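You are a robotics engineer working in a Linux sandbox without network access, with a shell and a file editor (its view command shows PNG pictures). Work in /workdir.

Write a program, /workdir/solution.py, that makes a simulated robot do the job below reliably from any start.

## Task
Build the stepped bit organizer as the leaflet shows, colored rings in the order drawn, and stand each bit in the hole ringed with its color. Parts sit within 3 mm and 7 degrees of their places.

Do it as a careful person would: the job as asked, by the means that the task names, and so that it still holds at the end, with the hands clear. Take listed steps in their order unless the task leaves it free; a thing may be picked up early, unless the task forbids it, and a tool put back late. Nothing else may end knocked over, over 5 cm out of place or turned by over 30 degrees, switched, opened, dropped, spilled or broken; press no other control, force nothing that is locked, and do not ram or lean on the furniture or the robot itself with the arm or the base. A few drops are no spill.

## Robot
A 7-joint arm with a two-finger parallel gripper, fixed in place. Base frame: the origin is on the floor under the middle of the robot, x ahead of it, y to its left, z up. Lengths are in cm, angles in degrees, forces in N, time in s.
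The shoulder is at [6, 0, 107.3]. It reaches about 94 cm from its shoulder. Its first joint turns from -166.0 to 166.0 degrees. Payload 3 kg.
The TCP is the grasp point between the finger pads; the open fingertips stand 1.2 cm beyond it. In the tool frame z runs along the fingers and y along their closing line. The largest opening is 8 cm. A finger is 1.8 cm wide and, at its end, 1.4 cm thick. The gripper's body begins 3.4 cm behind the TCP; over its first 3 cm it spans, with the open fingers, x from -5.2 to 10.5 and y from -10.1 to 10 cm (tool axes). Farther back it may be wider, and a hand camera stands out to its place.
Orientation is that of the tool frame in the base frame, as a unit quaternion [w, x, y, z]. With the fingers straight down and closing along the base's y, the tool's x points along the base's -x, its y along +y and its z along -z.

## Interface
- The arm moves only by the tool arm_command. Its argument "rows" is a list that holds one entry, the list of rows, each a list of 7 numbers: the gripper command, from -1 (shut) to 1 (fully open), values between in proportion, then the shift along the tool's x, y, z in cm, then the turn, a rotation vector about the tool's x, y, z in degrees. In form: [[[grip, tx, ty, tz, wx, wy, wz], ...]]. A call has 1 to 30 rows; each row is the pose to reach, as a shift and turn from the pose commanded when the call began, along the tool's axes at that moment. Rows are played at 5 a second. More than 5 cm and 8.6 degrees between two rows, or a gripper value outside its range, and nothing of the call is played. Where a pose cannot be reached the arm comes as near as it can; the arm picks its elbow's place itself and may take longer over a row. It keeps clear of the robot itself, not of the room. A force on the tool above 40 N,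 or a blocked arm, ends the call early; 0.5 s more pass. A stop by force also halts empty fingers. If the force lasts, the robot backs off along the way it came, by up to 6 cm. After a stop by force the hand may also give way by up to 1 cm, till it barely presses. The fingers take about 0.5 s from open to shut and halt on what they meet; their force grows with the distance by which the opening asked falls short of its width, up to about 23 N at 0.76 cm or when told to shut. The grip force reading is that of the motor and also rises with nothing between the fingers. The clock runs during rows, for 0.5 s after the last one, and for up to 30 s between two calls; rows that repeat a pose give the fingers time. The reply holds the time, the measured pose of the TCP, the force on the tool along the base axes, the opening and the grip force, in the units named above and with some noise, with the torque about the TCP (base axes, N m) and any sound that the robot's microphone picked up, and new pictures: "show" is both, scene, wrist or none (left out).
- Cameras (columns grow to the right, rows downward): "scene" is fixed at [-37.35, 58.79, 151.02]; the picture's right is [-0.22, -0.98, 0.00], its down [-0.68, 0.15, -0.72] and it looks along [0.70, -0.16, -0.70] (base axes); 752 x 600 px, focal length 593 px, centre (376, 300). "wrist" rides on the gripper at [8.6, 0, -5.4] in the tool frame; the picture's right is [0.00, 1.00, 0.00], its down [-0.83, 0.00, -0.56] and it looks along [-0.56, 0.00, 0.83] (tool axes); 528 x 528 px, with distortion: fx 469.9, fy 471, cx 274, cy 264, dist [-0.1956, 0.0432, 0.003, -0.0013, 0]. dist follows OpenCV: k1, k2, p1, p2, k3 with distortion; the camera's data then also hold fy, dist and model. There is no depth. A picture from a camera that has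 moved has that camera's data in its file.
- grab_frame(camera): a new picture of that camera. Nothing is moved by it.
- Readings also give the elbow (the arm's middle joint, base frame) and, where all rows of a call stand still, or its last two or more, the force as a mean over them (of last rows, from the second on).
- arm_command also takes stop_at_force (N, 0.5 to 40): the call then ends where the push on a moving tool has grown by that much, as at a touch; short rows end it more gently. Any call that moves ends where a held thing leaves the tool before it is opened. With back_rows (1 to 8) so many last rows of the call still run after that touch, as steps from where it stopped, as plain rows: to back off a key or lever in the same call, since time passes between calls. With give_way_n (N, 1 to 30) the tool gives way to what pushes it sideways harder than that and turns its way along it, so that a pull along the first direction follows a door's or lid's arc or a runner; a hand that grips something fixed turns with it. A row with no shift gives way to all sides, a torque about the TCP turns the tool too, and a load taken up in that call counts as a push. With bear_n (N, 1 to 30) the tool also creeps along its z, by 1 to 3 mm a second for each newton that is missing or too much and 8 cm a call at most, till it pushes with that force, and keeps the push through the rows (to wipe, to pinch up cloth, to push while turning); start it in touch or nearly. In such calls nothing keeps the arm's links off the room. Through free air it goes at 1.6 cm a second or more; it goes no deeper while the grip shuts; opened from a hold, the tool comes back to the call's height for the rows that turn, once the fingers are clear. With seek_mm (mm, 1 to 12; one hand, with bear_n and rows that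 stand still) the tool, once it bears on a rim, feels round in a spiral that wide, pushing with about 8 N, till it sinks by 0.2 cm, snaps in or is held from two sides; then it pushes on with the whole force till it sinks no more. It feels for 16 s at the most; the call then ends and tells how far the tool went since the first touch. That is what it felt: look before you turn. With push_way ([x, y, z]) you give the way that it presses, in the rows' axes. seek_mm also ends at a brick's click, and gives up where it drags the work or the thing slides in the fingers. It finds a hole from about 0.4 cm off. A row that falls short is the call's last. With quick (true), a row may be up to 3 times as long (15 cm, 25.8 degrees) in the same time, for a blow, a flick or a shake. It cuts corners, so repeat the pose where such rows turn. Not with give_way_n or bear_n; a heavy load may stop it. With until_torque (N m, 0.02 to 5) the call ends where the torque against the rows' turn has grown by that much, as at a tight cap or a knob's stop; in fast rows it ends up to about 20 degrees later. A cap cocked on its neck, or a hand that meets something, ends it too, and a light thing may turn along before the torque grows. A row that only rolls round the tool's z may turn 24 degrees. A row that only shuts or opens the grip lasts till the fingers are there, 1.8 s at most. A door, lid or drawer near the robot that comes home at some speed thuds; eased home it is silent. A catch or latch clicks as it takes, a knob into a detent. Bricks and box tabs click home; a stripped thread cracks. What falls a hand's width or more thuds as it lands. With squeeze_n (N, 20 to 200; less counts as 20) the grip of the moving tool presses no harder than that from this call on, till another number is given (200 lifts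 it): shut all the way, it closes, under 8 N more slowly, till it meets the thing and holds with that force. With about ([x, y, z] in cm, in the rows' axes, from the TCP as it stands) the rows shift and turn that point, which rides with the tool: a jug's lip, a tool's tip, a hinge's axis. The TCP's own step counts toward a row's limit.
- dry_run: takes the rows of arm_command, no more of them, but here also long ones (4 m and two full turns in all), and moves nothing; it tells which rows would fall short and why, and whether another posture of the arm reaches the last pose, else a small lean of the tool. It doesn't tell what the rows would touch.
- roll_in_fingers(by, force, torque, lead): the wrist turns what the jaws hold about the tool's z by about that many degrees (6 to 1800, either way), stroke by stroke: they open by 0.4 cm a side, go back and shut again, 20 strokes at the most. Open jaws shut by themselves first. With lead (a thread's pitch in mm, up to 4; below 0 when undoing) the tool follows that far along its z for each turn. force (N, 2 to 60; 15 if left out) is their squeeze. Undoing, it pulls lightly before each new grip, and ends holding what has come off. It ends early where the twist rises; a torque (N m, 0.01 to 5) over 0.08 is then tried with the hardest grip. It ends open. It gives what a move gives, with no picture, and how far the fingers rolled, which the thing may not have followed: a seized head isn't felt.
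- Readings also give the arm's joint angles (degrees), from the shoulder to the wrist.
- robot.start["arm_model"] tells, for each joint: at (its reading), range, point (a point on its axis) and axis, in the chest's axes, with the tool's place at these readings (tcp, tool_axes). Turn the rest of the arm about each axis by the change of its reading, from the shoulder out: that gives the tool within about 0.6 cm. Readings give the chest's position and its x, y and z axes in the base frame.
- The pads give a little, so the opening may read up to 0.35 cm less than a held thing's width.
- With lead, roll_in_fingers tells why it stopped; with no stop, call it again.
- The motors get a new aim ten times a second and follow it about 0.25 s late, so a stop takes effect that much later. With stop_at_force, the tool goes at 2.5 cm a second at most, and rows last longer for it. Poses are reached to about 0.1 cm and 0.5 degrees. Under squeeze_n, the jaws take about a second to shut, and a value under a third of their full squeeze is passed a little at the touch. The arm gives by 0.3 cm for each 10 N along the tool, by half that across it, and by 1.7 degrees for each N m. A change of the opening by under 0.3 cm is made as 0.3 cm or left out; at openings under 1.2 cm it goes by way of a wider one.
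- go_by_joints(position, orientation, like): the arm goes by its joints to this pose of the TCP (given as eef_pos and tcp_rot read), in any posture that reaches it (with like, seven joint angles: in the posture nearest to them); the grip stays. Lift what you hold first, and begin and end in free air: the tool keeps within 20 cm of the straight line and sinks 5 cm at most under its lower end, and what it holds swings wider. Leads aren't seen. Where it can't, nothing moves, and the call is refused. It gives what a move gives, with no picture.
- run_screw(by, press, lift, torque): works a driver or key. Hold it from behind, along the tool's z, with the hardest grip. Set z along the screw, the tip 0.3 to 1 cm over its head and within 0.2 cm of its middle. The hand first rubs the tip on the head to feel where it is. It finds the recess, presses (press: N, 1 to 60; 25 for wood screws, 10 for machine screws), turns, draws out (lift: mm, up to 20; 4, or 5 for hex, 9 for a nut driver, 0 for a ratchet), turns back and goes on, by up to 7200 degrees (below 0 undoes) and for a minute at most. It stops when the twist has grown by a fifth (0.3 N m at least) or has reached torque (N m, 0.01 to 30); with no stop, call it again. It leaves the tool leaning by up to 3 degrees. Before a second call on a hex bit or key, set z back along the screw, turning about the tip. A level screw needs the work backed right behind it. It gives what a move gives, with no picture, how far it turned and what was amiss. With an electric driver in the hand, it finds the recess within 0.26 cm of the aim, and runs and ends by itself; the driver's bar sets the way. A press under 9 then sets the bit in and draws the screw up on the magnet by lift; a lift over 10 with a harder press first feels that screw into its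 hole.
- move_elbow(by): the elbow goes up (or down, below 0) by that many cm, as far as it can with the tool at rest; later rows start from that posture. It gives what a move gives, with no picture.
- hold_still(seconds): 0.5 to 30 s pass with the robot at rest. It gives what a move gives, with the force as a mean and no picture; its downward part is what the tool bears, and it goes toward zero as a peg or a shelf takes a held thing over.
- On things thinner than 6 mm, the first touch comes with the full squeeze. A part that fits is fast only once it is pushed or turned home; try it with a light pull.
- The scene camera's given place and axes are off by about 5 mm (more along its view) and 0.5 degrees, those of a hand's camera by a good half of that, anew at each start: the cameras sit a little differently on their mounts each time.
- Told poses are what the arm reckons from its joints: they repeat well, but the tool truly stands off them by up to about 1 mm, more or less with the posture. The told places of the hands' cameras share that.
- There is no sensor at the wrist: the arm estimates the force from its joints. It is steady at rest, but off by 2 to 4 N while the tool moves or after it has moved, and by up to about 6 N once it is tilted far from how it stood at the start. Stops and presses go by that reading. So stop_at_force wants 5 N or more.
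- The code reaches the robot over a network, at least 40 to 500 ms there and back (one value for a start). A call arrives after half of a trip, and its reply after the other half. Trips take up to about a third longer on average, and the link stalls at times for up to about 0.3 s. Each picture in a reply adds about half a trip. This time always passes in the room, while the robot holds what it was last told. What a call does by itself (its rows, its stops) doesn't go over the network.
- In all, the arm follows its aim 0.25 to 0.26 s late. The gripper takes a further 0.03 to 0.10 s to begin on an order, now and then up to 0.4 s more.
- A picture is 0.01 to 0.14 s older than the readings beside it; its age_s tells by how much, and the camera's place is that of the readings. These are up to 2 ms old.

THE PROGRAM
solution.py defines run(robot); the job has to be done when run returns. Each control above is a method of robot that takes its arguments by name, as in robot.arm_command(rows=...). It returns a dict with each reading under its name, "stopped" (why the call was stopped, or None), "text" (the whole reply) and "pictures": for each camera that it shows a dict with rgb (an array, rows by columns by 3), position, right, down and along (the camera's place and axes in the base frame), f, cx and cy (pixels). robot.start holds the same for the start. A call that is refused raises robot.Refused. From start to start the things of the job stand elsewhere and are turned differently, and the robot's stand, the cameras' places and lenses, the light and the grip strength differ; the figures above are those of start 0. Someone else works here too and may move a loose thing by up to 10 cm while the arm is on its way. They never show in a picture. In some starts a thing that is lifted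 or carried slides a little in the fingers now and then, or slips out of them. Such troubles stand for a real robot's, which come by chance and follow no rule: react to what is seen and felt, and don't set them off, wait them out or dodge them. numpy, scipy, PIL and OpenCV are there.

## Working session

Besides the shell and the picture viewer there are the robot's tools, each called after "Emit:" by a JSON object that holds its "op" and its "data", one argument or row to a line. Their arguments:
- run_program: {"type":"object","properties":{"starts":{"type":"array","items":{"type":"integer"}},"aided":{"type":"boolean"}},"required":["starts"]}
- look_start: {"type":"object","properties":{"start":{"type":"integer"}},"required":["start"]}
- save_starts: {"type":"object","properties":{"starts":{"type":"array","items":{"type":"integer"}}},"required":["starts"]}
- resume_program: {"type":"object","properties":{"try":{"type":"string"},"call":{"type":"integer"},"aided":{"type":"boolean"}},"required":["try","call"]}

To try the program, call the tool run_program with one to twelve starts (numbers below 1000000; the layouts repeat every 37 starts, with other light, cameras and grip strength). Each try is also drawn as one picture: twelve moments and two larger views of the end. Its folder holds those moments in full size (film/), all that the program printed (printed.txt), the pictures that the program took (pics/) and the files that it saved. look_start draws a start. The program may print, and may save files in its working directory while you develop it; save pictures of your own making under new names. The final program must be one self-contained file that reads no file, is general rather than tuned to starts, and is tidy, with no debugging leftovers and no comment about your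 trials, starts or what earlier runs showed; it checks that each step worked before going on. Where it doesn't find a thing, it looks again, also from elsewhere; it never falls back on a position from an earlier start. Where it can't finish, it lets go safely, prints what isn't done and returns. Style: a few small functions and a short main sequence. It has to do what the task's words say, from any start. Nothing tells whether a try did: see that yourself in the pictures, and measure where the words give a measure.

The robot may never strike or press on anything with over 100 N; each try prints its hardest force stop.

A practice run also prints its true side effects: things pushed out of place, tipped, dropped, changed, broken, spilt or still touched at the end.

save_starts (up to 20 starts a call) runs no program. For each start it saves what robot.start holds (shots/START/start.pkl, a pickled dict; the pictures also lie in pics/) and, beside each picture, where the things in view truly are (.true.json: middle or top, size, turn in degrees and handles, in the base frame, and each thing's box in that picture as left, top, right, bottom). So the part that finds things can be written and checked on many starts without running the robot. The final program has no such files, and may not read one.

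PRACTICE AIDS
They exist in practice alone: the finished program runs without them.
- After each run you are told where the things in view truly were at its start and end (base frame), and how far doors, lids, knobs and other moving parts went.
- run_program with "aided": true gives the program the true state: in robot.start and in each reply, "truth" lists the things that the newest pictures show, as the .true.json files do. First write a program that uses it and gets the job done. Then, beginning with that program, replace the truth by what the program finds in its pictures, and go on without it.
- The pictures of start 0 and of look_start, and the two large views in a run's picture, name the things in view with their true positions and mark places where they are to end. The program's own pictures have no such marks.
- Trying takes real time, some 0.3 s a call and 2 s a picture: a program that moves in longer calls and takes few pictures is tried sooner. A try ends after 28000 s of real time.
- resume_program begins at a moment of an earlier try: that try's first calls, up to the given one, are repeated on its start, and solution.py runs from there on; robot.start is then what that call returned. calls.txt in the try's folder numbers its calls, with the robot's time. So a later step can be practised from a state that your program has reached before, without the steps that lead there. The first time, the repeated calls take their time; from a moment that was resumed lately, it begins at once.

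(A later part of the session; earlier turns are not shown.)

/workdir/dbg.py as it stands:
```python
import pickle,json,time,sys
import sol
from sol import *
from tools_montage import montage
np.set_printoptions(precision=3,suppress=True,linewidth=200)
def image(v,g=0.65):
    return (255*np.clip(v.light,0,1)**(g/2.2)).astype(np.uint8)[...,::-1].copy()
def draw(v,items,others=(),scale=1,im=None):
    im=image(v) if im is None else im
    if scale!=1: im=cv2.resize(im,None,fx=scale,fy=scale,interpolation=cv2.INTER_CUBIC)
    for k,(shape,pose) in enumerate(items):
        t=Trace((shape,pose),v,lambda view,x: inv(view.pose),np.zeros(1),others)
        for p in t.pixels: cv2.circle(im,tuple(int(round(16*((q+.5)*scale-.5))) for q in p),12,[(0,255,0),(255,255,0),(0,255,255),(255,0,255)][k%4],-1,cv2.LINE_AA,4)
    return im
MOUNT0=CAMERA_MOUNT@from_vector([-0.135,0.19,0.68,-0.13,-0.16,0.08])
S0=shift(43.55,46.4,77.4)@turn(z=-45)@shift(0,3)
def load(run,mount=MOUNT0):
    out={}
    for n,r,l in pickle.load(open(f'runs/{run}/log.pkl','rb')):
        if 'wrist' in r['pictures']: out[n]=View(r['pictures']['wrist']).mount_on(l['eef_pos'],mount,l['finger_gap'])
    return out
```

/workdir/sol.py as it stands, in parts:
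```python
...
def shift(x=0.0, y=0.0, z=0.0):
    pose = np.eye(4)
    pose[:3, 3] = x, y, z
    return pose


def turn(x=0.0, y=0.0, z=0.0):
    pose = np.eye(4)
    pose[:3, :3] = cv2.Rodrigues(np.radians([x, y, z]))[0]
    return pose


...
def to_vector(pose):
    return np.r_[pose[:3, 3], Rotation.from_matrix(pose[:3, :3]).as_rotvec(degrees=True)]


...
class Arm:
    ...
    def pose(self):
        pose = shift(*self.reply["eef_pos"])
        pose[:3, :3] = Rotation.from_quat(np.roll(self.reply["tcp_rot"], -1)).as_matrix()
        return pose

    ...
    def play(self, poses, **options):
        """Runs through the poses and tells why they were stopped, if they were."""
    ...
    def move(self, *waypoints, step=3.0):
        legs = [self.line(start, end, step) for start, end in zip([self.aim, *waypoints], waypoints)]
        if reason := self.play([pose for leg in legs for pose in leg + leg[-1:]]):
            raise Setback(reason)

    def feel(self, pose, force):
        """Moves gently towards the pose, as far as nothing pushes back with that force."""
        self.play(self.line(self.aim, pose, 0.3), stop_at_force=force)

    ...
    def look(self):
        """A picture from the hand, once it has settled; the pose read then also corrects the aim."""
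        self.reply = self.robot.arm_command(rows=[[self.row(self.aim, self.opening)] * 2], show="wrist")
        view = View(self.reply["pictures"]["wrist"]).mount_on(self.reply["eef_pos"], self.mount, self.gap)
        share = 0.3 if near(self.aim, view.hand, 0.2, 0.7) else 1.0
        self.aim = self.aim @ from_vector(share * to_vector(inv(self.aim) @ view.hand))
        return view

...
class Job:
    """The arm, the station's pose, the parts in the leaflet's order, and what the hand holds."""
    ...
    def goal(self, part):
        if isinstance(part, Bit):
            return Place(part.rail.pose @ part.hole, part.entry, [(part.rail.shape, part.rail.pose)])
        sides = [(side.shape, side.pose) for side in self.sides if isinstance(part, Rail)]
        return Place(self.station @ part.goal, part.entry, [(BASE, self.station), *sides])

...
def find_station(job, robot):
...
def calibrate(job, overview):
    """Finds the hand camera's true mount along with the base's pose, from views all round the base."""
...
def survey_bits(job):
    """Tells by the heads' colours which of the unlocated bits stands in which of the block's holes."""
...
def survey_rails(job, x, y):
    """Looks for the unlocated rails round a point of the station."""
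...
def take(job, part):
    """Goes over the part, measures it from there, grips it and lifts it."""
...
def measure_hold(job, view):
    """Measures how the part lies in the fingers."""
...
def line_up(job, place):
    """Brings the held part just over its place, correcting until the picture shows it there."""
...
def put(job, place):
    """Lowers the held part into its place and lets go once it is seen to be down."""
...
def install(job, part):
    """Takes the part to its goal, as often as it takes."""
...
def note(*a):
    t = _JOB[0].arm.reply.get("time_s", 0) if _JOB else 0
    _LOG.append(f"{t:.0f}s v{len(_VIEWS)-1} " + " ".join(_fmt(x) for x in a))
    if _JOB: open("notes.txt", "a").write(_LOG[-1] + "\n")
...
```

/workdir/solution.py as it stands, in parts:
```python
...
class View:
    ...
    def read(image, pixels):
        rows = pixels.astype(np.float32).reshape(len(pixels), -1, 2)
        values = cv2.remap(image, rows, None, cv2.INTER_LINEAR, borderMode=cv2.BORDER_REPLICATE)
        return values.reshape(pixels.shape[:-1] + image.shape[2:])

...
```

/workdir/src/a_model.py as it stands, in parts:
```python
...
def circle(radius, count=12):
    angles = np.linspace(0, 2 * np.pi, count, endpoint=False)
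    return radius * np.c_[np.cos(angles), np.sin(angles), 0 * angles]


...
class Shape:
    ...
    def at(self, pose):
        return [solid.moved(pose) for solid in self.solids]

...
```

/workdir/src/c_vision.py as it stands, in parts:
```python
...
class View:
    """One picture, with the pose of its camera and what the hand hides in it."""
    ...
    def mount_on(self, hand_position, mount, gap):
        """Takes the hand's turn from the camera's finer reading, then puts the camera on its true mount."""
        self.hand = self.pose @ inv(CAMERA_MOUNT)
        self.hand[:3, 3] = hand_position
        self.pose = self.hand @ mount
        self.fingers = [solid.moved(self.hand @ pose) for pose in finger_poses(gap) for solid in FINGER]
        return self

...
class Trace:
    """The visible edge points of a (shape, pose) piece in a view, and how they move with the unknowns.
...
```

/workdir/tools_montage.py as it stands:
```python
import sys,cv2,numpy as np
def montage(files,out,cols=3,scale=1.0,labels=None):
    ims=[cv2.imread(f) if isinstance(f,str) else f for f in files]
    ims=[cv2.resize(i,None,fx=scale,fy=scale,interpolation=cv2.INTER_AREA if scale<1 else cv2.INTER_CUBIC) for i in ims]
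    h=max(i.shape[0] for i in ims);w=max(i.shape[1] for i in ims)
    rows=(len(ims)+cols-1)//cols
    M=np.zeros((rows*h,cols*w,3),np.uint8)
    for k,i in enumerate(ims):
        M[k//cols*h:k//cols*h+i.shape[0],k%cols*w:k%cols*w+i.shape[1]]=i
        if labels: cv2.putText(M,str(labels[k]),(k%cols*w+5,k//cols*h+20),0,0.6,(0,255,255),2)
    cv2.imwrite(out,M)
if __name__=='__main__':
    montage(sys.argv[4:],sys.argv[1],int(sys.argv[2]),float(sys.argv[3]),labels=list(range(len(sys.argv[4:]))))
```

View /workdir/runs/008_start0/film.png

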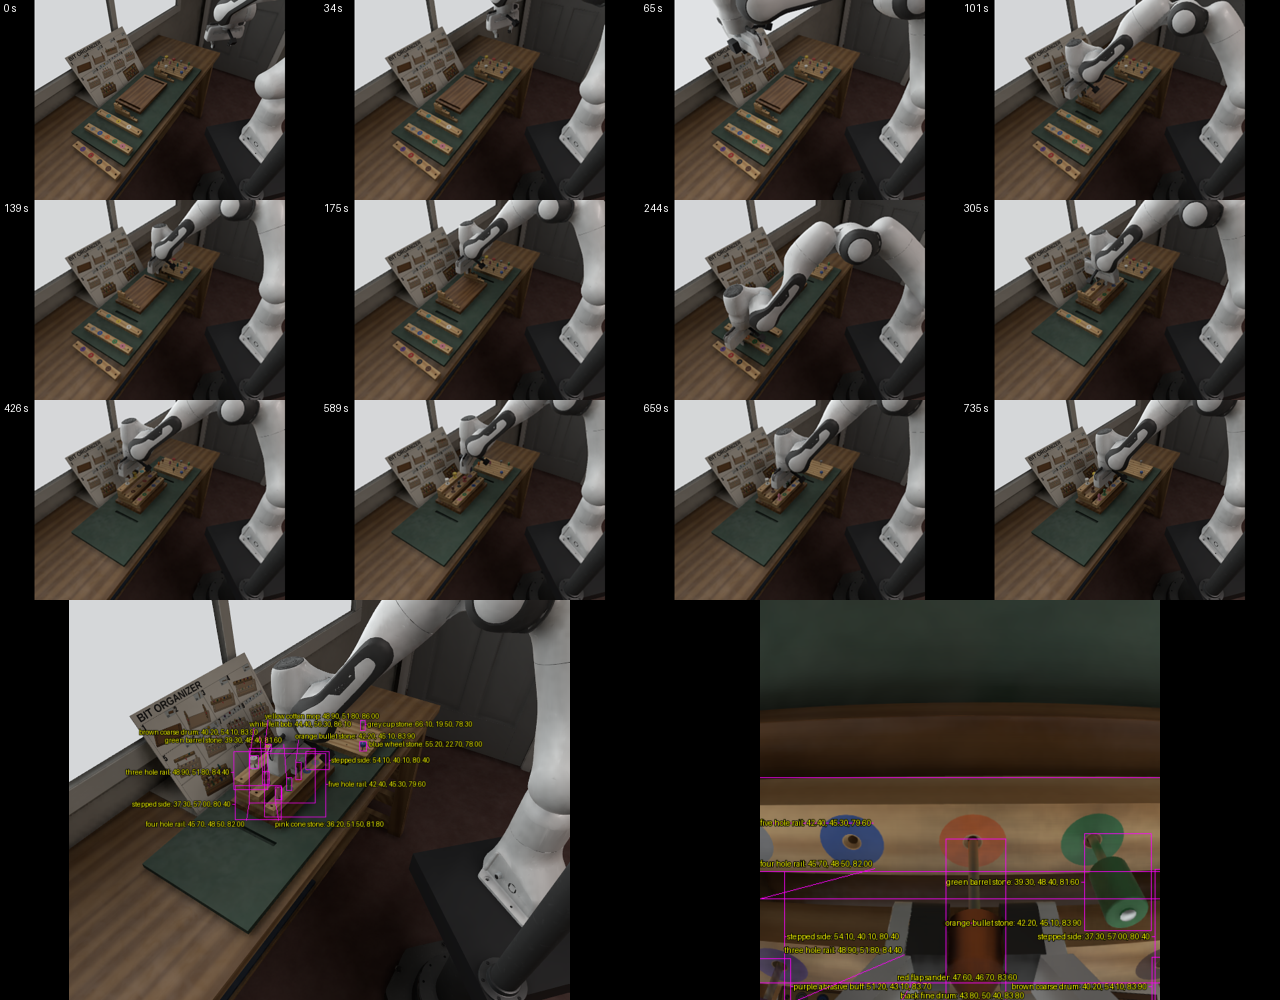

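```bash
cd /workdir && tail -n +126 runs/008_start0/notes.txt | grep -v " hold \| place " | cut -c1-150 | head -130; grep -c . runs/008_start0/calls.txt; tail -12 runs/008_start0/calls.txt | cut -c1-200
```

```text
284s v65 take four hole rail [ -44.1    -7.01   -1.67 -123.54  130.91   -0.15] 4.60 0.00 [ 0.  -0.   5.6 -0.   0.  -0. ]
306s v68 line up [-0.04 -0.05 -0.    0.04 -0.28 -0.14] [0.03 0.07 0.06]
308s v69 line up [ 0.03  0.09 -0.01  0.21  0.4  -0.16] [0.02 0.13 0.09]
310s v70 line up [-0.08 -0.08  0.02  0.06 -0.28 -0.13] [0.07 0.1  0.08]
312s v71 line up [ 0.04 -0.   -0.   -0.22  0.17 -0.13] [0.03 0.04 0.04]
316s v72 down [ 0.01 -0.01  0.1  -0.06 -0.16 -0.05] [0.9, -1.7, 1.2]
320s v73 inspect four hole rail 0.69 [ 0.01 -0.    0.   -0.02  0.11 -0.03]
320s v73 seated? [-0.01  0.05  0.1  -0.09 -0.05 -0.1 ]
326s v74 inspect three hole rail 0.92 [-0.01  0.05  0.12 -0.57  0.15 -0.01]
326s v74 take three hole rail [ -24.21   -3.02   -0.15 -127.16  127.21   -0.24] 4.60 0.00 [ 0.   4.6  8.  -0.   0.  -0. ]
346s v77 line up [ 0.02  0.06 -0.07 -0.22 -0.12 -0.19] [0.03 0.09 0.09]
349s v78 line up [-0.03 -0.05  0.    0.21  0.14  0.34] [0.04 0.12 0.03]
351s v79 line up [ 0.01 -0.03  0.01  0.18  0.15 -0.17] [0.   0.05 0.04]
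353s v80 line up [-0.03  0.08  0.02 -0.22 -0.14 -0.18] [0.02 0.11 0.05]
355s v81 line up [ 0.04 -0.   -0.02 -0.25 -0.11  0.33] [0.05 0.08 0.04]
360s v82 down [ 0.01 -0.    0.13  0.17 -0.14 -0.14] [0.4, 0.2, 1.8]
364s v83 inspect three hole rail 0.51 [-0.01  0.03 -0.01 -0.21  0.09 -0.02]
364s v83 seated? [-0.02  0.07  0.09 -0.04 -0.06 -0.16]
370s v84 inspect white bit 0.87 [-0.   -0.03  0.   -0.03 -0.78 -0.  ]
370s v84 take white bit [  24.94   -0.53    2.7  -126.91  126.91   -0.89] 3.40 0.00 [-6.4  4.6  6.4 -0.  -0.  90. ]
387s v86 line up [-0.11  0.01 -0.09 -0.33  0.04  0.28] [0.11 0.01 0.09]
389s v87 line up [-0.04  0.03  0.02  0.12  0.37 -0.2 ] [0.04 0.03 0.02]
393s v88 down [-0.06  0.05  0.04  0.15  0.54 -0.19] [-0.8, 0.1, 1.2]
397s v89 inspect white bit 0.91 [ 0.08 -0.02 -0.08 -0.26  0.73 -0.  ]
397s v89 seated? [-0.03  0.04  0.05 -1.13  0.94 89.69]
403s v90 inspect yellow bit 0.76 [-0.03 -0.04  0.12  0.89 -0.81  0.  ]
403s v90 take yellow bit [  34.91    4.9     2.82 -126.43  126.43    0.08] 3.80 0.00 [ 0.   4.6  6.4 -0.  -0.  90. ]
421s v92 line up [ 0.05 -0.05 -0.09 -0.14 -0.46 -0.05] [0.05 0.05 0.09]
424s v93 down [-0.02  0.    0.06 -0.16  0.22 -0.04] [0.7, 0.9, -0.1]
428s v94 inspect yellow bit 0.83 [ 0.02 -0.02 -0.01  0.03 -0.12  0.  ]
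428s v94 seated? [-0.    0.    0.17 -0.21  0.02 89.89]
434s v95 inspect teal bit 0.76 [-0.02  0.03 -0.02  0.98 -0.82 -0.  ]
434s v95 take teal bit [  29.92   -6.04    2.67 -126.38  126.38    0.18] 2.70 0.00 [ 6.4  4.6  6.4 -0.  -0.  90. ]
450s v97 line up [-0.02 -0.08  0.01 -0.11 -0.09 -0.01] [0.02 0.08 0.01]
452s v98 line up [-0.03  0.06 -0.05 -0.18 -0.17 -0.02] [0.03 0.06 0.05]
456s v99 down [ 0.18  0.01 -0.08 -0.22 -2.21 -0.04] [1.9, 0.2, 2.2]
460s v100 inspect teal bit 0.83 [-0.04 -0.01  0.08  0.11  0.13 -0.  ]
460s v100 seated? [-0.02  0.11  0.09  1.52 -1.67 89.92]
465s v101 inspect brown bit 0.76 [-0.02 -0.08  0.01 -0.28 -0.74 -0.  ]
465s v101 take brown bit [  29.92    4.94    2.71 -127.05  127.05   -1.14] 2.90 0.00 [-7.8 -0.   4.  -0.  -0.  90. ]
484s v103 line up [-0.07  0.02  0.05  0.34 -0.12  0.08] [0.07 0.02 0.05]
487s v104 down [-0.11  0.02  0.06  0.46  0.66  0.06] [1.1, -1.4, 2.1]
491s v105 inspect brown bit 0.81 [ 0.03 -0.02 -0.06 -0.11  0.46 -0.  ]
491s v105 seated? [ 0.03 -0.1   0.07 -0.63  1.15 90.1 ]
497s v106 inspect black bit 0.79 [-0.02 -0.04  0.02 -0.29 -0.69 -0.  ]
497s v106 take black bit [  24.93   -6.02    2.72 -127.07  127.07   -1.09] 2.70 0.00 [-2.6 -0.   4.  -0.  -0.  90. ]
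513s v108 line up [-0.04  0.03 -0.   -0.07  0.23 -0.05] [0.04 0.03 0.  ]
516s v109 down [-0.08  0.09  0.04  0.11  1.13 -0.01] [1.5, 0.3, 1.3]
520s v110 inspect black bit 0.82 [ 0.04  0.01 -0.04 -0.13  0.92  0.  ]
520s v110 seated? [-0.09 -0.11  0.09 -1.66  1.6  90.13]
526s v111 inspect red bit 0.90 [-0.04 -0.11  0.06 -0.19 -0.45 -0.  ]
526s v111 take red bit [  34.92   -0.6     2.76 -127.15  127.15   -0.71] 3.60 0.00 [ 2.6 -0.   4.  -0.  -0.  90. ]
543s v113 line up [-0.02 -0.06 -0.06  0.23  0.69 -0.24] [0.02 0.06 0.06]
546s v114 down [-0.15 -0.07  1.53  0.16  1.63 -0.26] [-0.1, -0.6, 1.1]
551s v115 line up [ 0.03  0.06  0.    0.21 -0.17  0.14] [0.03 0.06 0.  ]
555s v116 down [0.03 0.07 0.08 0.04 0.64 0.11] [2.9, -0.2, 0.2]
559s v117 inspect red bit 0.78 [ 0.02 -0.08 -0.1   1.1   2.23  0.  ]
559s v117 seated? [-0.   -0.03  0.06 -1.41  3.18 90.15]
564s v118 inspect purple bit 0.77 [-0.02 -0.05  0.14  0.78 -0.76 -0.  ]
564s v118 take purple bit [  29.92  -11.61    2.84 -126.51  126.51    0.02] 3.60 0.00 [  7.8  -0.    4.   -0.   -0.  105. ]
580s v120 line up [-0.01 -0.09 -0.05 -0.01  0.04 -0.43] [0.01 0.09 0.05]
582s v121 line up [ 0.06  0.04 -0.05  0.04  0.01  0.07] [0.06 0.04 0.05]
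585s v122 down [0.   0.01 1.54 0.01 0.67 0.06] [1.0, -0.3, 0.1]
590s v123 line up [-0.02 -0.02  0.    0.1   0.2   0.07] [0.02 0.02 0.  ]
594s v124 down [-0.12 -0.01  0.11  0.15  0.94  0.06] [0.1, 0.9, -0.7]
598s v125 inspect purple bit 0.84 [ 0.03 -0.01 -0.02  0.93  0.74 -0.  ]
598s v125 seated? [  0.01  -0.11   0.16  -0.81   2.21 105.18]
602s v126 inspect pink bit 0.64 [-0.03  0.02 -0.    1.07 -0.8  -0.  ]
602s v126 take pink bit [  29.91   -0.56    2.69 -126.35  126.35    0.3 ] 3.00 0.00 [-8.8 -4.6  1.6 -0.  -0.  90. ]
621s v128 line up [-0.01 -0.07 -0.08  0.07  0.49 -0.03] [0.01 0.07 0.08]
623s v129 line up [-0.15  0.01  0.04 -0.08  0.99 -0.04] [0.15 0.01 0.04]
626s v130 line up [ 0.13  0.02  0.02 -0.06 -1.64  0.07] [0.13 0.02 0.02]
628s v131 line up [-0.17  0.01 -0.03 -0.1   2.55  0.03] [0.17 0.01 0.03]
630s v132 line up [ 0.15 -0.   -0.01  0.03 -2.19  0.08] [0.15 0.   0.01]
634s v133 down [ 0.2   0.   -0.   -0.09 -1.56  0.09] [-0.6, -2.2, 4.0]
639s v134 inspect pink bit 0.76 [ 0.02  0.01  0.03 -0.11 -0.38 -0.  ]
639s v134 seated? [-0.02  0.19  0.1   1.24 -1.63 90.04]
645s v135 inspect green bit 0.88 [-0.01 -0.07  0.01 -0.04 -0.74 -0.  ]
645s v135 take green bit [  34.93  -11.57    2.71 -126.93  126.93   -0.87] 2.70 0.00 [-4.4 -4.6  1.6 -0.  -0.  90. ]
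662s v137 line up [-0.   -0.06 -0.1  -0.4   0.96 -0.  ] [0.   0.06 0.1 ]
665s v138 down [ 0.05 -0.02  1.39 -0.45  0.08  0.  ] [1.8, -0.8, 1.6]
670s v139 line up [-0.02  0.04  0.06  0.35 -0.07 -0.09] [0.02 0.04 0.06]
673s v140 down [-0.01  0.05 -0.01  0.27  0.28 -0.04] [1.7, -1.0, 3.9]
678s v141 inspect green bit 0.92 [ 0.01 -0.01 -0.09  0.04 -0.32 -0.  ]
678s v141 seated? [-0.07 -0.    0.01  0.2   0.25 89.89]
683s v142 inspect orange bit 0.71 [-0.01  0.   -0.02  0.85 -0.87 -0.  ]
683s v142 take orange bit [  24.92    4.94    2.67 -126.42  126.42   -0.02] 2.80 0.00 [ 0.  -4.6  1.6 -0.  -0.  90. ]
701s v144 line up [ 0.25 -0.09 -0.06 -0.08 -2.17 -0.23] [0.25 0.09 0.06]
703s v145 line up [ 0.03  0.03  0.03  0.13 -1.42  0.28] [0.03 0.03 0.03]
706s v146 down [ 0.08  0.05  1.57  0.16 -2.71  0.26] [0.0, -0.7, 0.9]
711s v147 line up [ 0.08 -0.03 -0.01 -0.02 -0.17 -0.09] [0.08 0.03 0.01]
713s v148 line up [ 0.02  0.05 -0.01 -0.02 -0.28 -0.07] [0.02 0.05 0.01]
716s v149 down [-0.    0.08  1.53 -0.1   0.48 -0.05] [0.7, 1.4, 0.7]
721s v150 line up [-0.02 -0.08  0.02  0.26 -0.15 -0.1 ] [0.02 0.08 0.02]
723s v151 line up [-0.03  0.06  0.02  0.27  0.13 -0.09] [0.03 0.06 0.02]
726s v152 down [-0.09 -0.03  1.55 -0.49  0.98 -0.1 ] [0.5, -0.7, 0.9]
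731s v153 line up [ 0.06  0.03 -0.04  0.14 -0.32 -0.13] [0.06 0.03 0.04]
734s v154 down [-0.    0.04  1.53  0.07  0.   -0.14] [0.4, -1.4, 1.1]
735s v154 SETBACK orange bit it does not go in
735s v154 CRASH Traceback (most recent call last):
  File "solution.py", line 1092, in run
    _run(robot)
    ~~~~^^^^^^^
  File "solution.py", line 1059, in run
    if not install(job, part):
           ~~~~~~~^^^^^^^^^^^
  File "solution.py", line 1038, in install
    put(job, take(job, part).place)
    ~~~^^^^^^^^^^^^^^^^^^^^^^^^^^^^
  File "solution.py", line 1021, in put
    raise Setback("it does not go in")
<run_path>.Setback: it does not go in

735s v154 cpu 44.19
469
458 721.0 s arm_command
459 722.2 s arm_command
460 723.2 s arm_command
461 724.8 s arm_command
462 725.8 s arm_command
463 726.9 s arm_command
464 728.7 s arm_command
465 729.9 s arm_command
466 730.9 s arm_command
467 732.6 s arm_command
468 733.6 s arm_command
469 734.7 s arm_command
```

```bash
cd /workdir && cat >> dbg.py <<'E'
import glob
class FakeRobot:
    def __init__(s): s.start=pickle.load(open('/workdir/shots/0/start.pkl','rb'))
PARTS={p.name:p for p in Job(FakeRobot()).parts}
def rundir(run): return glob.glob(f'/workdir/runs/{run:03d}_*')[0] if isinstance(run,int) else run
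def views(run):
    L=pickle.load(open(rundir(run)+'/views.pkl','rb')); return L
def getview(d,mount=None):
    v=View(dict(d['pic'],rgb=cv2.imdecode(d['pic']['rgb'],1))).mount_on(d['eef'],d['mount'] if mount is None else mount,d['gap']); v.d=d; return v
def overlay(L,i,scale=1):
    """view i with the state as it stood at the next picture (so after this one's fit)"""
    v=getview(L[i]); n=L[min(i+1,len(L)-1)]; items=[(PARTS[k].shape,p) for k,p in L[i]['poses'].items() if p is not None]
    held=[]
    if L[i]['held']: held=[(PARTS[L[i]['held']].shape,v.hand@(n['hold'] if n['held']==L[i]['held'] else L[i]['hold']))]
    solids=[s for sh,p in held for s in sh.at(p)]
    im=draw(v,held,scale=scale); 
    for sh,p in items:
        t=Trace((sh,p),v,lambda view,x: inv(view.pose),np.zeros(1),solids)
        for q in t.pixels: cv2.circle(im,tuple(int(round(16*((a+.5)*scale-.5))) for a in q),10,(255,255,0),-1,cv2.LINE_AA,4)
    return im
if __name__=='__main__':
    L=views(int(sys.argv[1])); idx=[int(a) for a in sys.argv[2:]]
    montage([overlay(L,i) for i in idx],'/workdir/tmp/m.png',min(4,len(idx)),0.8 if len(idx)>3 else 1,labels=idx)
E
cat > tmp/t9.py <<'E'
import sys; sys.path.insert(0,'/workdir')
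from dbg import *
L=views(8); ims=[]
for i in (146,149,152,154,114,122,138,140):
    ims.append(overlay(L,i,3)[530:1180,540:1100])
montage(ims,'tmp/m.png',4,0.8)
E
python tmp/t9.py; grep " hold " runs/008_start0/notes.txt | tail -32 | cut -c1-100
```

```text
551s v115 hold [   0.01    0.03    4.01    0.01 -179.3     0.8 ] 0.69 2.08
555s v116 hold [   0.07    0.02    4.      0.01 -178.49    0.53] 0.63 2.08
573s v119 hold [  0.05   0.02   4.17   0.   179.59  -0.48] 0.80 2.12
580s v120 hold [  0.06   0.01   4.16   0.   179.64  -0.33] 0.75 2.12
582s v121 hold [  0.06   0.02   4.16   0.   179.62  -0.39] 0.76 2.12
585s v122 hold [   0.12    0.01    4.16    0.   -179.73    0.34] 0.76 2.12
590s v123 hold [   0.1     0.01    4.16    0.   -179.7     0.29] 0.74 2.12
594s v124 hold [   0.15    0.01    4.17    0.   -178.91    0.33] 0.67 2.12
611s v127 hold [   0.07    0.05    4.17    0.01 -177.88    1.02] 0.67 1.52
621s v128 hold [   0.06    0.04    4.19    0.01 -177.53    0.94] 0.66 1.52
623s v129 hold [   0.19    0.04    4.15    0.02 -176.31    0.94] 0.60 1.52
626s v130 hold [   0.07    0.04    4.16    0.01 -177.87    0.85] 0.68 1.52
628s v131 hold [   0.25    0.04    4.17    0.03 -175.21    0.79] 0.64 1.52
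630s v132 hold [   0.07    0.04    4.16    0.01 -177.85    0.8 ] 0.68 1.52
634s v133 hold [  -0.      0.03    4.16    0.   -178.92    0.57] 0.46 1.52
653s v136 hold [ -0.05   0.     4.1    0.   179.57  -0.06] 0.81 1.24
662s v137 hold [   0.02    0.      4.11   -0.   -179.37   -0.07] 0.77 1.24
665s v138 hold [ -0.04  -0.     4.11  -0.   179.77   0.16] 0.65 1.24
670s v139 hold [ -0.04   0.     4.1   -0.   179.66   0.03] 0.71 1.24
673s v140 hold [  -0.02   -0.      4.1     0.   -179.97   -0.11] 0.47 1.24
692s v143 hold [  -0.04   -0.02    4.2    -0.   -179.47   -0.44] 0.73 1.32
701s v144 hold [ -0.23  -0.02   4.21  -0.01 178.19   0.5 ] 0.62 1.32
703s v145 hold [ -0.29  -0.01   4.2   -0.01 177.19   0.3 ] 0.68 1.32
706s v146 hold [ -0.33  -0.01   4.15  -0.01 175.88   0.24] 0.68 1.32
711s v147 hold [ -0.37  -0.     4.16  -0.01 175.62   0.05] 0.69 1.32
713s v148 hold [ -0.36  -0.     4.15  -0.01 175.54   0.07] 0.65 1.32
716s v149 hold [ -0.3   -0.01   4.15  -0.01 176.31   0.21] 0.68 1.32
721s v150 hold [ -0.34  -0.     4.17  -0.01 176.11   0.07] 0.69 1.32
723s v151 hold [ -0.31  -0.     4.16  -0.01 176.4    0.09] 0.67 1.32
726s v152 hold [ -0.25  -0.01   4.17  -0.01 177.1    0.19] 0.66 1.32
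731s v153 hold [ -0.29  -0.     4.18  -0.01 176.85   0.11] 0.68 1.32
734s v154 hold [ -0.24  -0.01   4.16  -0.01 177.16   0.27] 0.69 1.32
```

View /workdir/tmp/m.png

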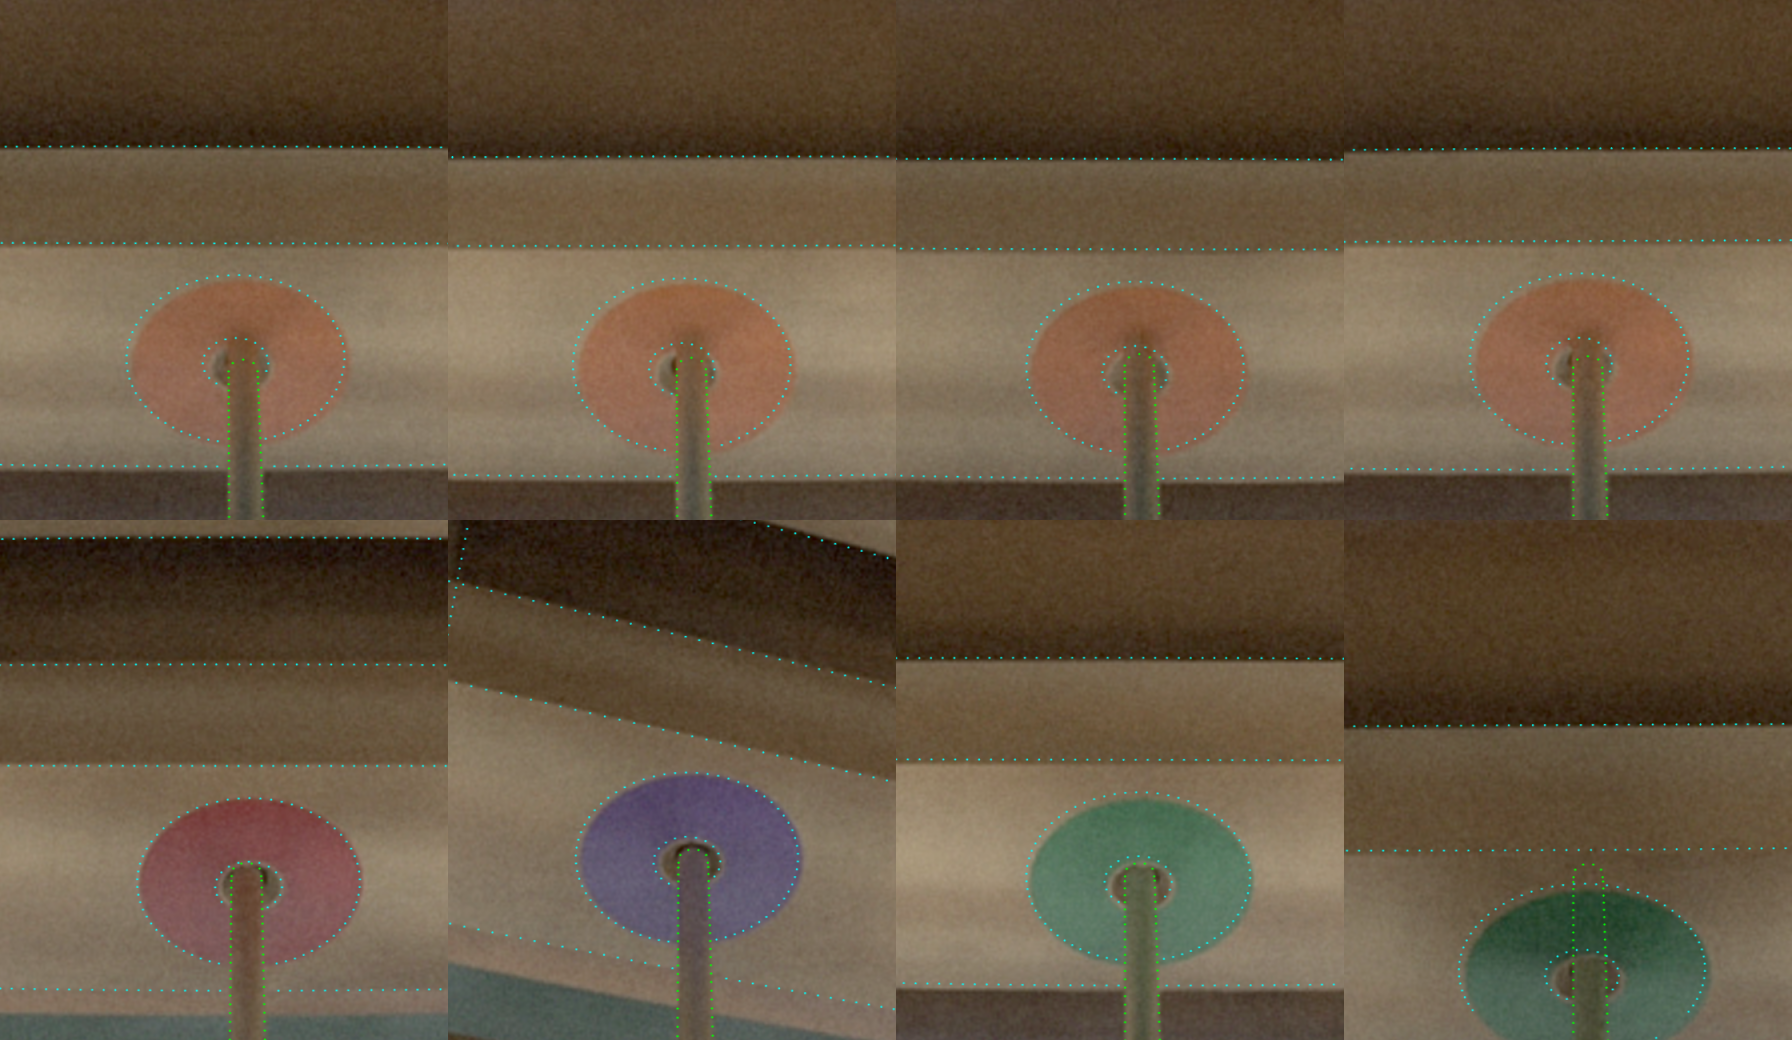

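```bash
cd /workdir && python - <<'E'
from dbg import *
L=views(8); calls=[l.split() for l in open('runs/008_start0/calls.txt')]
for i in (12,13,23,30,42,52,71,81,115,139):
    print(i,L[i]['t'],[c[0] for c in calls if abs(float(c[1])-L[i]['t'])<.11],L[i]['held'])
E
cat > ex_seek.py <<'E'
import numpy as np
np.set_printoptions(precision=2,suppress=True)
OFFS=%s; MM=%s; BEAR=%s
def run(robot):
    r=robot.start; p0=np.array(r['eef_pos'])
    from scipy.spatial.transform import Rotation as Rot
    R=Rot.from_quat(np.roll(r['tcp_rot'],-1)).as_matrix()
    def rel(r): return R.T@(np.array(r['eef_pos'])-p0)
    def go(d,n=3,**k): return robot.arm_command(rows=[[[-1,*map(float,np.array(d)*min(i/n,1)),0,0,0] for i in range(1,n+1+k.pop('hold',0))]],**k)
    for o in OFFS:
        r=go([o[0],o[1],0]-rel(r),hold=2); a=rel(r)
        r=go([0,0,2.3],8,stop_at_force=7); b=rel(r); t=r['time_s']
        if b[2]<1.2:
            r=robot.arm_command(rows=[[[-1,0,0,0,0,0,0]]*3],bear_n=BEAR,seek_mm=MM)
            print(o,a,b,'->',rel(r),round(r['time_s']-t,1),r['ft_force'],r['stopped'])
        else: print(o,a,b,'in')
        r=go([0,0,-rel(r)[2]],hold=2,show='wrist')
    print(r['text'][:100])
E
python - <<'E'
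open('/workdir/solution.py','w').write(open('/workdir/ex_seek.py').read()%([(0,0),(.15,0),(-.15,0),(0,.15),(0,-.15),(.3,0),(-.3,0),(0,0)],3,10))
E
```

```text
12 89.5 ['44'] left side
13 91.7 ['46'] left side
23 119.4 ['69'] left side
30 152.0 ['91'] right side
42 189.4 ['120'] right side
52 225.2 ['147'] right side
71 312.4 ['203'] four hole rail
81 355.1 ['231'] three hole rail
115 551.0 ['348'] red bit
139 670.0 ['424'] green bit
```

Emit:
{"op": "resume_program", "data": {
  "try": "008_start0",
  "call": 44
}}

```text
start 0: the program ran to its end; ended at 185 s after 30 calls; force stops 0; side effects: rack cheek0 is still touched; picture: runs/009_start0/film.png
truly, at the start (base frame, cm): stepped side middle [30.5, 59.5, 78.6], turned -45.0 degrees; stepped side middle [56.6, 33.3, 78.6], turned -45.0 degrees; pink cone stone middle [66.5, 26.9, 78.7], turned -45.0 degrees; green barrel stone middle [62.2, 15.6, 78.5], turned -45.0 degrees; orange bullet stone middle [66.8, 34.3, 78.7], turned -45.0 degrees; blue wheel stone middle [55.2, 22.7, 78.1], turned -45.0 degrees; grey cup stone middle [66.1, 19.5, 78.3], turned -45.0 degrees; five hole rail middle [18.2, 69.2, 76.5], turned 45.0 degrees; brown coarse drum middle [70.4, 30.8, 78.4], turned -45.0 degrees; black fine drum middle [59.0, 26.6, 78.3], turned -45.0 degrees; red flap sander middle [70.0, 23.4, 78.1], turned -45.0 degrees; purple abrasive buff middle [58.7, 19.1, 78.2], turned -45.0 degrees; four hole rail middle [9.5, 74.7, 75.0], turned 42.0 degrees; white felt bob middle [62.9, 30.4, 78.3], turned -45.0 degrees; yellow cotton mop middle [73.9, 27.3, 78.2], turned -45.0 degrees; teal rubber point middle [62.6, 23.0, 78.8], turned -45.0 degrees
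truly, at the end (base frame, cm): stepped side middle [37.3, 56.9, 82.5], turned -45.0 degrees; stepped side middle [56.6, 33.3, 78.6], turned -45.0 degrees; pink cone stone middle [66.5, 26.9, 78.7], turned -45.0 degrees; green barrel stone middle [62.2, 15.6, 78.5], turned -45.0 degrees; orange bullet stone middle [66.8, 34.3, 78.7], turned -45.0 degrees; blue wheel stone middle [55.2, 22.7, 78.0], turned -45.0 degrees; grey cup stone middle [66.1, 19.5, 78.3], turned -45.0 degrees; five hole rail middle [18.2, 69.2, 76.5], turned 45.0 degrees; brown coarse drum middle [70.4, 30.8, 78.4], turned -45.0 degrees; black fine drum middle [59.0, 26.6, 78.3], turned -45.0 degrees; red flap sander middle [70.0, 23.4, 78.1], turned -45.0 degrees; purple abrasive buff middle [58.7, 19.1, 78.2], turned -45.0 degrees; four hole rail middle [9.5, 74.7, 75.0], turned 42.0 degrees; white felt bob middle [62.9, 30.5, 78.3], turned -45.0 degrees; yellow cotton mop middle [73.9, 27.3, 78.2], turned -45.0 degrees; teal rubber point middle [62.6, 23.0, 78.8], turned -45.0 degrees
(0, 0) [0. 0. 0.] [-0.01  0.06  0.51] -> [-0.12 -0.28  1.66] 17.8 [-0.2, 3.9, 6.7] None
(0.15, 0) [ 0.18 -0.05 -0.01] [ 0.15 -0.03  0.47] -> [ 0.1  -0.44  1.67] 6.3 [2.3, -2.2, -0.4] stopped in row 3: it sank and bears again, or is held from two sides; the commanded pose is now the measured one
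(-0.15, 0) [-0.18 -0.06 -0.02] [-0.22 -0.04  0.47] -> [ 0.04 -0.12  0.84] 17.2 [1.3, 1.1, 11.3] None
(0, 0.15) [-0.02  0.11  0.  ] [0.03 0.07 0.84] -> [0.05 0.06 1.77] 5.3 [0.9, -0.1, 2.9] stopped in row 3: it sank and bears again, or is held from two sides; the commanded pose is now the measured one
(0, -0.15) [ 0.01 -0.11 -0.01] [-0.02 -0.09  0.56] -> [0.02 0.14 1.55] 5.3 [0.5, 1.0, 0.0] stopped in row 3: it sank and bears again, or is held from two sides; the commanded pose is now the measured one
(0.3, 0) [ 0.29  0.04 -0.05] [0.43 0.11 1.55] in
(-0.3, 0) [-0.24  0.04  0.02] [-0.25  0.04  0.42] -> [-0.13 -0.02  1.58] 5.1 [0.4, 1.1, 1.6] stopped in row 3: it sank and bears again, or is held from two sides; the commanded pose is now the measured one
(0, 0) [-0.08  0.01 -0.02] [ 0.12 -0.01  1.55] in
time_s: 185.3
eef_pos: [39.91, 59.54, 83.59]
tcp_rot: [-0.056, -0.385, 0.921, -0.012]
ft_force: [2.7
```

Emit:
{"op": "resume_program", "data": {
  "try": "008_start0",
  "call": 203
}}

```text
start 0: the program ran to its end; ended at 426 s after 32 calls; force stops 0; side effects: rack rail1 is still touched; picture: runs/010_start0/film.png
truly, at the start (base frame, cm): stepped side middle [30.5, 59.5, 78.6], turned -45.0 degrees; stepped side middle [56.6, 33.3, 78.6], turned -45.0 degrees; pink cone stone middle [66.5, 26.9, 78.7], turned -45.0 degrees; green barrel stone middle [62.2, 15.6, 78.5], turned -45.0 degrees; orange bullet stone middle [66.8, 34.3, 78.7], turned -45.0 degrees; blue wheel stone middle [55.2, 22.7, 78.1], turned -45.0 degrees; grey cup stone middle [66.1, 19.5, 78.3], turned -45.0 degrees; five hole rail middle [18.2, 69.2, 76.5], turned 45.0 degrees; brown coarse drum middle [70.4, 30.8, 78.4], turned -45.0 degrees; black fine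 drum middle [59.0, 26.6, 78.3], turned -45.0 degrees; red flap sander middle [70.0, 23.4, 78.1], turned -45.0 degrees; purple abrasive buff middle [58.7, 19.1, 78.2], turned -45.0 degrees; four hole rail middle [9.5, 74.7, 75.0], turned 42.0 degrees; white felt bob middle [62.9, 30.4, 78.3], turned -45.0 degrees; yellow cotton mop middle [73.9, 27.3, 78.2], turned -45.0 degrees; teal rubber point middle [62.6, 23.0, 78.8], turned -45.0 degrees
truly, at the end (base frame, cm): stepped side middle [37.2, 56.7, 80.4], turned -46.0 degrees; stepped side middle [53.9, 39.7, 80.4], turned -46.0 degrees; pink cone stone middle [66.5, 26.9, 78.7], turned -45.0 degrees; green barrel stone middle [62.2, 15.6, 78.5], turned -45.0 degrees; blue wheel stone middle [55.2, 22.7, 78.0], turned -45.0 degrees; grey cup stone middle [66.2, 19.5, 78.3], turned -45.0 degrees; five hole rail middle [42.3, 45.0, 79.6], turned -46.0 degrees; black fine drum middle [59.1, 26.6, 78.3], turned -45.0 degrees; red flap sander middle [70.1, 23.4, 78.1], turned -45.0 degrees; purple abrasive buff middle [58.8, 19.2, 78.2], turned -45.0 degrees; four hole rail middle [45.6, 48.2, 83.3], turned -46.0 degrees; white felt bob middle [63.0, 30.5, 78.2], turned -45.0 degrees; yellow cotton mop middle [74.0, 27.3, 78.1], turned -45.0 degrees; teal rubber point middle [62.6, 23.0, 78.8], turned -45.0 degrees; three hole rail middle [26.4, 63.5, 76.5], turned 45.0 degrees; organizer base middle [45.5, 48.2, 76.4], turned -46.0 degrees
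(0, 0) [0. 0. 0.] [ 0.08 -0.04  0.73] -> [ 0.14 -0.18  1.17] 17.6 [6.0, -4.8, 9.3] None
(0.15, 0) [ 0.18 -0.01 -0.01] [ 0.18 -0.04  0.08] -> [ 0.13 -0.29  1.21] 4.2 [-0.4, -0.6, 1.3] stopped in row 3: it sank and bears again, or is held from two sides; the commanded pose is now the measured one
(-0.15, 0) [-0.18 -0.   -0.01] [-0.17 -0.   -0.01] -> [ 0.14 -0.16  1.21] 5.6 [-0.5, 0.4, 0.1] stopped in row 3: it sank and bears again, or is held from two sides; the commanded pose is now the measured one
(0, 0.15) [0.02 0.09 0.02] [-0.    0.16  0.03] -> [ 0.18 -0.14  1.21] 5.2 [1.8, -0.9, 1.0] stopped in row 3: it sank and bears again, or is held from two sides; the commanded pose is now the measured one
(0, -0.15) [-0.06 -0.13  0.04] [ 0.01 -0.13  0.25] -> [ 0.01 -0.35  1.25] 18.0 [4.8, 2.3, 4.4] None
(0.3, 0) [ 0.36 -0.15  0.02] [ 0.35 -0.09  0.06] -> [ 0.12 -0.4   1.24] 5.0 [1.2, -1.3, -0.1] stopped in row 3: it sank and bears again, or is held from two sides; the commanded pose is now the measured one
(-0.3, 0) [-0.29  0.05  0.07] [-0.28  0.07  0.07] -> [-0.26  0.28  0.07] 17.2 [-1.1, 0.2, 4.3] None
(0, 0) [-0.06  0.07  0.05] [-0.05  0.05  0.05] -> [-0.03 -0.36  1.26] 4.9 [1.3, 0.7, -0.1] stopped in row 3: it sank and bears again, or is held from two sides; the commanded pose is now the measured one
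time_s: 425.7
eef_pos: [45.49, 48.29, 84.26]
tcp_rot: [-0.003, 0.387, 0.922, 0.001]
ft_force: [1.2,
```

Emit:
{"op": "resume_program", "data": {
  "try": "008_start0",
  "call": 348
}}

```text
start 0: the program ran to its end; ended at 581 s after 24 calls; force stops 0; side effects: none; picture: runs/011_start0/film.png
truly, at the start (base frame, cm): stepped side middle [30.5, 59.5, 78.6], turned -45.0 degrees; stepped side middle [56.6, 33.3, 78.6], turned -45.0 degrees; pink cone stone middle [66.5, 26.9, 78.7], turned -45.0 degrees; green barrel stone middle [62.2, 15.6, 78.5], turned -45.0 degrees; orange bullet stone middle [66.8, 34.3, 78.7], turned -45.0 degrees; blue wheel stone middle [55.2, 22.7, 78.1], turned -45.0 degrees; grey cup stone middle [66.1, 19.5, 78.3], turned -45.0 degrees; five hole rail middle [18.2, 69.2, 76.5], turned 45.0 degrees; brown coarse drum middle [70.4, 30.8, 78.4], turned -45.0 degrees; black fine drum middle [59.0, 26.6, 78.3], turned -45.0 degrees; red flap sander middle [70.0, 23.4, 78.1], turned -45.0 degrees; purple abrasive buff middle [58.7, 19.1, 78.2], turned -45.0 degrees; four hole rail middle [9.5, 74.7, 75.0], turned 42.0 degrees; white felt bob middle [62.9, 30.4, 78.3], turned -45.0 degrees; yellow cotton mop middle [73.9, 27.3, 78.2], turned -45.0 degrees; teal rubber point middle [62.6, 23.0, 78.8], turned -45.0 degrees
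truly, at the end (base frame, cm): stepped side middle [37.3, 56.9, 80.4], turned -45.0 degrees; stepped side middle [54.1, 40.1, 80.4], turned -45.0 degrees; pink cone stone middle [66.5, 26.9, 78.7], turned -45.0 degrees; green barrel stone middle [62.2, 15.6, 78.5], turned -45.0 degrees; blue wheel stone middle [55.2, 22.7, 78.1], turned -45.0 degrees; grey cup stone middle [66.1, 19.5, 78.3], turned -45.0 degrees; five hole rail middle [42.4, 45.3, 79.6], turned -45.0 degrees; black fine drum middle [59.0, 26.6, 78.3], turned -45.0 degrees; red flap sander middle [70.0, 23.4, 78.1], turned -45.0 degrees; purple abrasive buff middle [58.7, 19.1, 78.2], turned -45.0 degrees; four hole rail middle [45.7, 48.5, 82.0], turned -45.0 degrees; white felt bob middle [62.9, 30.5, 78.3], turned -45.0 degrees; teal rubber point middle [62.6, 23.0, 78.8], turned -45.0 degrees; three hole rail middle [30.9, 62.3, 76.5], turned 26.0 degrees; organizer base middle [45.7, 48.5, 76.4], turned -45.0 degrees; green work board middle [43.6, 46.4, 75.7], turned -45.0 degrees
(0, 0) [0. 0. 0.] [-0.   -0.03  2.32] in
(0.15, 0) [0.19 0.04 0.01] [0.14 0.06 2.24] in
(-0.15, 0) [-0.16  0.01  0.02] [-0.14 -0.03  2.34] in
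(0, 0.15) [-0.04  0.19 -0.04] [-0.05  0.2   2.3 ] in
(0, -0.15) [-0.01 -0.1  -0.02] [-0.   -0.07  2.3 ] in
(0.3, 0) [ 0.38 -0.05 -0.01] [0.38 0.01 2.24] in
(-0.3, 0) [-0.29 -0.04  0.01] [-0.3  -0.01  2.26] in
(0, 0) [ 0.01 -0.08  0.02] [-0.01 -0.05  2.34] in
time_s: 580.8
eef_pos: [24.79, 62.24, 93.3]
tcp_rot: [0.009, -0.643, 0.766, 0.0]
ft_force: [2.6, -0.
```

```bash
cd /workdir && cat > ex_wiggle.py <<'E'

def wiggle(arm, centre, size, twist, press=0.13, n=21):
    start = arm.aim; poses = []
    for i in range(1, n + 1):
        r = size * min(1, i / 12) * (i < n - 1); a = i * 1.3
        poses.append(centre @ shift(r * np.cos(a), r * np.sin(a), -press) @ turn(z=twist * np.sin(i * 1.9) * (i < n - 1)) @ inv(centre) @ start)
    return arm.play(poses, stop_at_force=14)

def trials(job, part, n, size, twist):
    arm = job.arm; rng = np.random.default_rng(3)
    place = line_up(job, take(job, part).place); over = shift(z=place.entry + .45)
    for k in range(n):
        o = rng.uniform(-1, 1, 2) * size
        arm.move(over @ place.pose @ shift(*o) @ inv(job.hold), step=.8); above = arm.aim
        arm.feel(shift(z=-place.entry - .75) @ above, 6)
        e = to_vector(inv(place.pose) @ arm.pose @ job.hold); f = arm.reply['ft_force']
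        s = e2 = None
        if e[2] > .3:
            s = wiggle(arm, place.pose, size, twist); e2 = to_vector(inv(place.pose) @ arm.pose @ job.hold)
            arm.feel(shift(z=-(e2[2] + .3)) @ arm.aim, 7)
        v = arm.look(); pose = measure_hold(job, v)
        note("TRIAL", part.name[:5], e[[0,1,2,5]], '->', None if e2 is None else e2[[0,1,2,5]], s and s[:17], 'end', inv(place.pose) @ pose)
        arm.move(shift(z=(over @ place.pose)[2, 3] - pose[2, 3]) @ arm.aim, step=.8)
        if k % 6 == 5: place = line_up(job, place)
    put(job, place); part.pose = job.goal(part).pose

def _run(robot):
    job = Job(robot)
    calibrate(job, find_station(job, robot)); survey_bits(job); survey_rails(job, -36, -3)
    trials(job, job.sides[0], 20, .13, .5)
    install(job, job.sides[1])
    trials(job, job.rails[0], 20, .15, .5)
    job.rails[2] = job.rails[0]
    trials(job, [b for b in job.bits if b.colour == 'grey'][0], 20, .25, 0)
E
cat sol.py ex_wiggle.py > solution.py
```

```text
(no output)
```

Emit:
{"op": "run_program", "data": {
  "starts": [1]
}}

```text
start 1: the program ran to its end; ended at 1101 s after 579 calls; force stops 0; side effects: none; picture: runs/012_start1/film.png
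truly, at the start (base frame, cm): stepped side middle [41.1, 55.9, 78.6], turned -45.0 degrees; stepped side middle [67.2, 29.8, 78.6], turned -45.0 degrees; pink cone stone middle [77.1, 23.4, 78.7], turned -45.0 degrees; green barrel stone middle [72.8, 12.1, 78.5], turned -45.0 degrees; orange bullet stone middle [77.4, 30.8, 78.7], turned -45.0 degrees; blue wheel stone middle [65.8, 19.1, 78.1], turned -45.0 degrees; grey cup stone middle [76.7, 16.0, 78.3], turned -45.0 degrees; five hole rail middle [32.6, 64.4, 76.5], turned 45.0 degrees; brown coarse drum middle [81.0, 27.3, 78.4], turned -45.0 degrees; black fine drum middle [69.7, 23.0, 78.3], turned -45.0 degrees; red flap sander middle [80.6, 19.8, 78.1], turned -45.0 degrees; purple abrasive buff middle [69.3, 15.6, 78.2], turned -45.0 degrees; four hole rail middle [27.7, 76.7, 76.1], turned -169.0 degrees; white felt bob middle [73.5, 26.9, 78.3], turned -45.0 degrees; yellow cotton mop middle [84.5, 23.7, 78.2], turned -45.0 degrees; teal rubber point middle [73.2, 19.5, 78.8], turned -45.0 degrees
truly, at the end (base frame, cm): stepped side middle [47.8, 53.3, 80.4], turned -45.0 degrees; stepped side middle [64.5, 36.3, 80.4], turned -45.0 degrees; orange bullet stone middle [77.5, 30.8, 78.7], turned -45.0 degrees; grey cup stone middle [59.0, 35.2, 81.4], turned -54.0 degrees; five hole rail middle [52.9, 41.5, 79.6], turned -46.0 degrees; black fine drum middle [69.7, 23.1, 78.3], turned -45.0 degrees; four hole rail middle [27.6, 76.8, 76.1], turned -168.0 degrees; three hole rail middle [37.1, 60.0, 76.5], turned 45.0 degrees; green work board middle [54.2, 42.9, 75.7], turned -45.0 degrees; organizer base middle [56.1, 44.8, 76.4], turned -45.0 degrees; bit organizer leaflet middle [72.7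, 61.4, 87.3], turned -45.0 degrees
```

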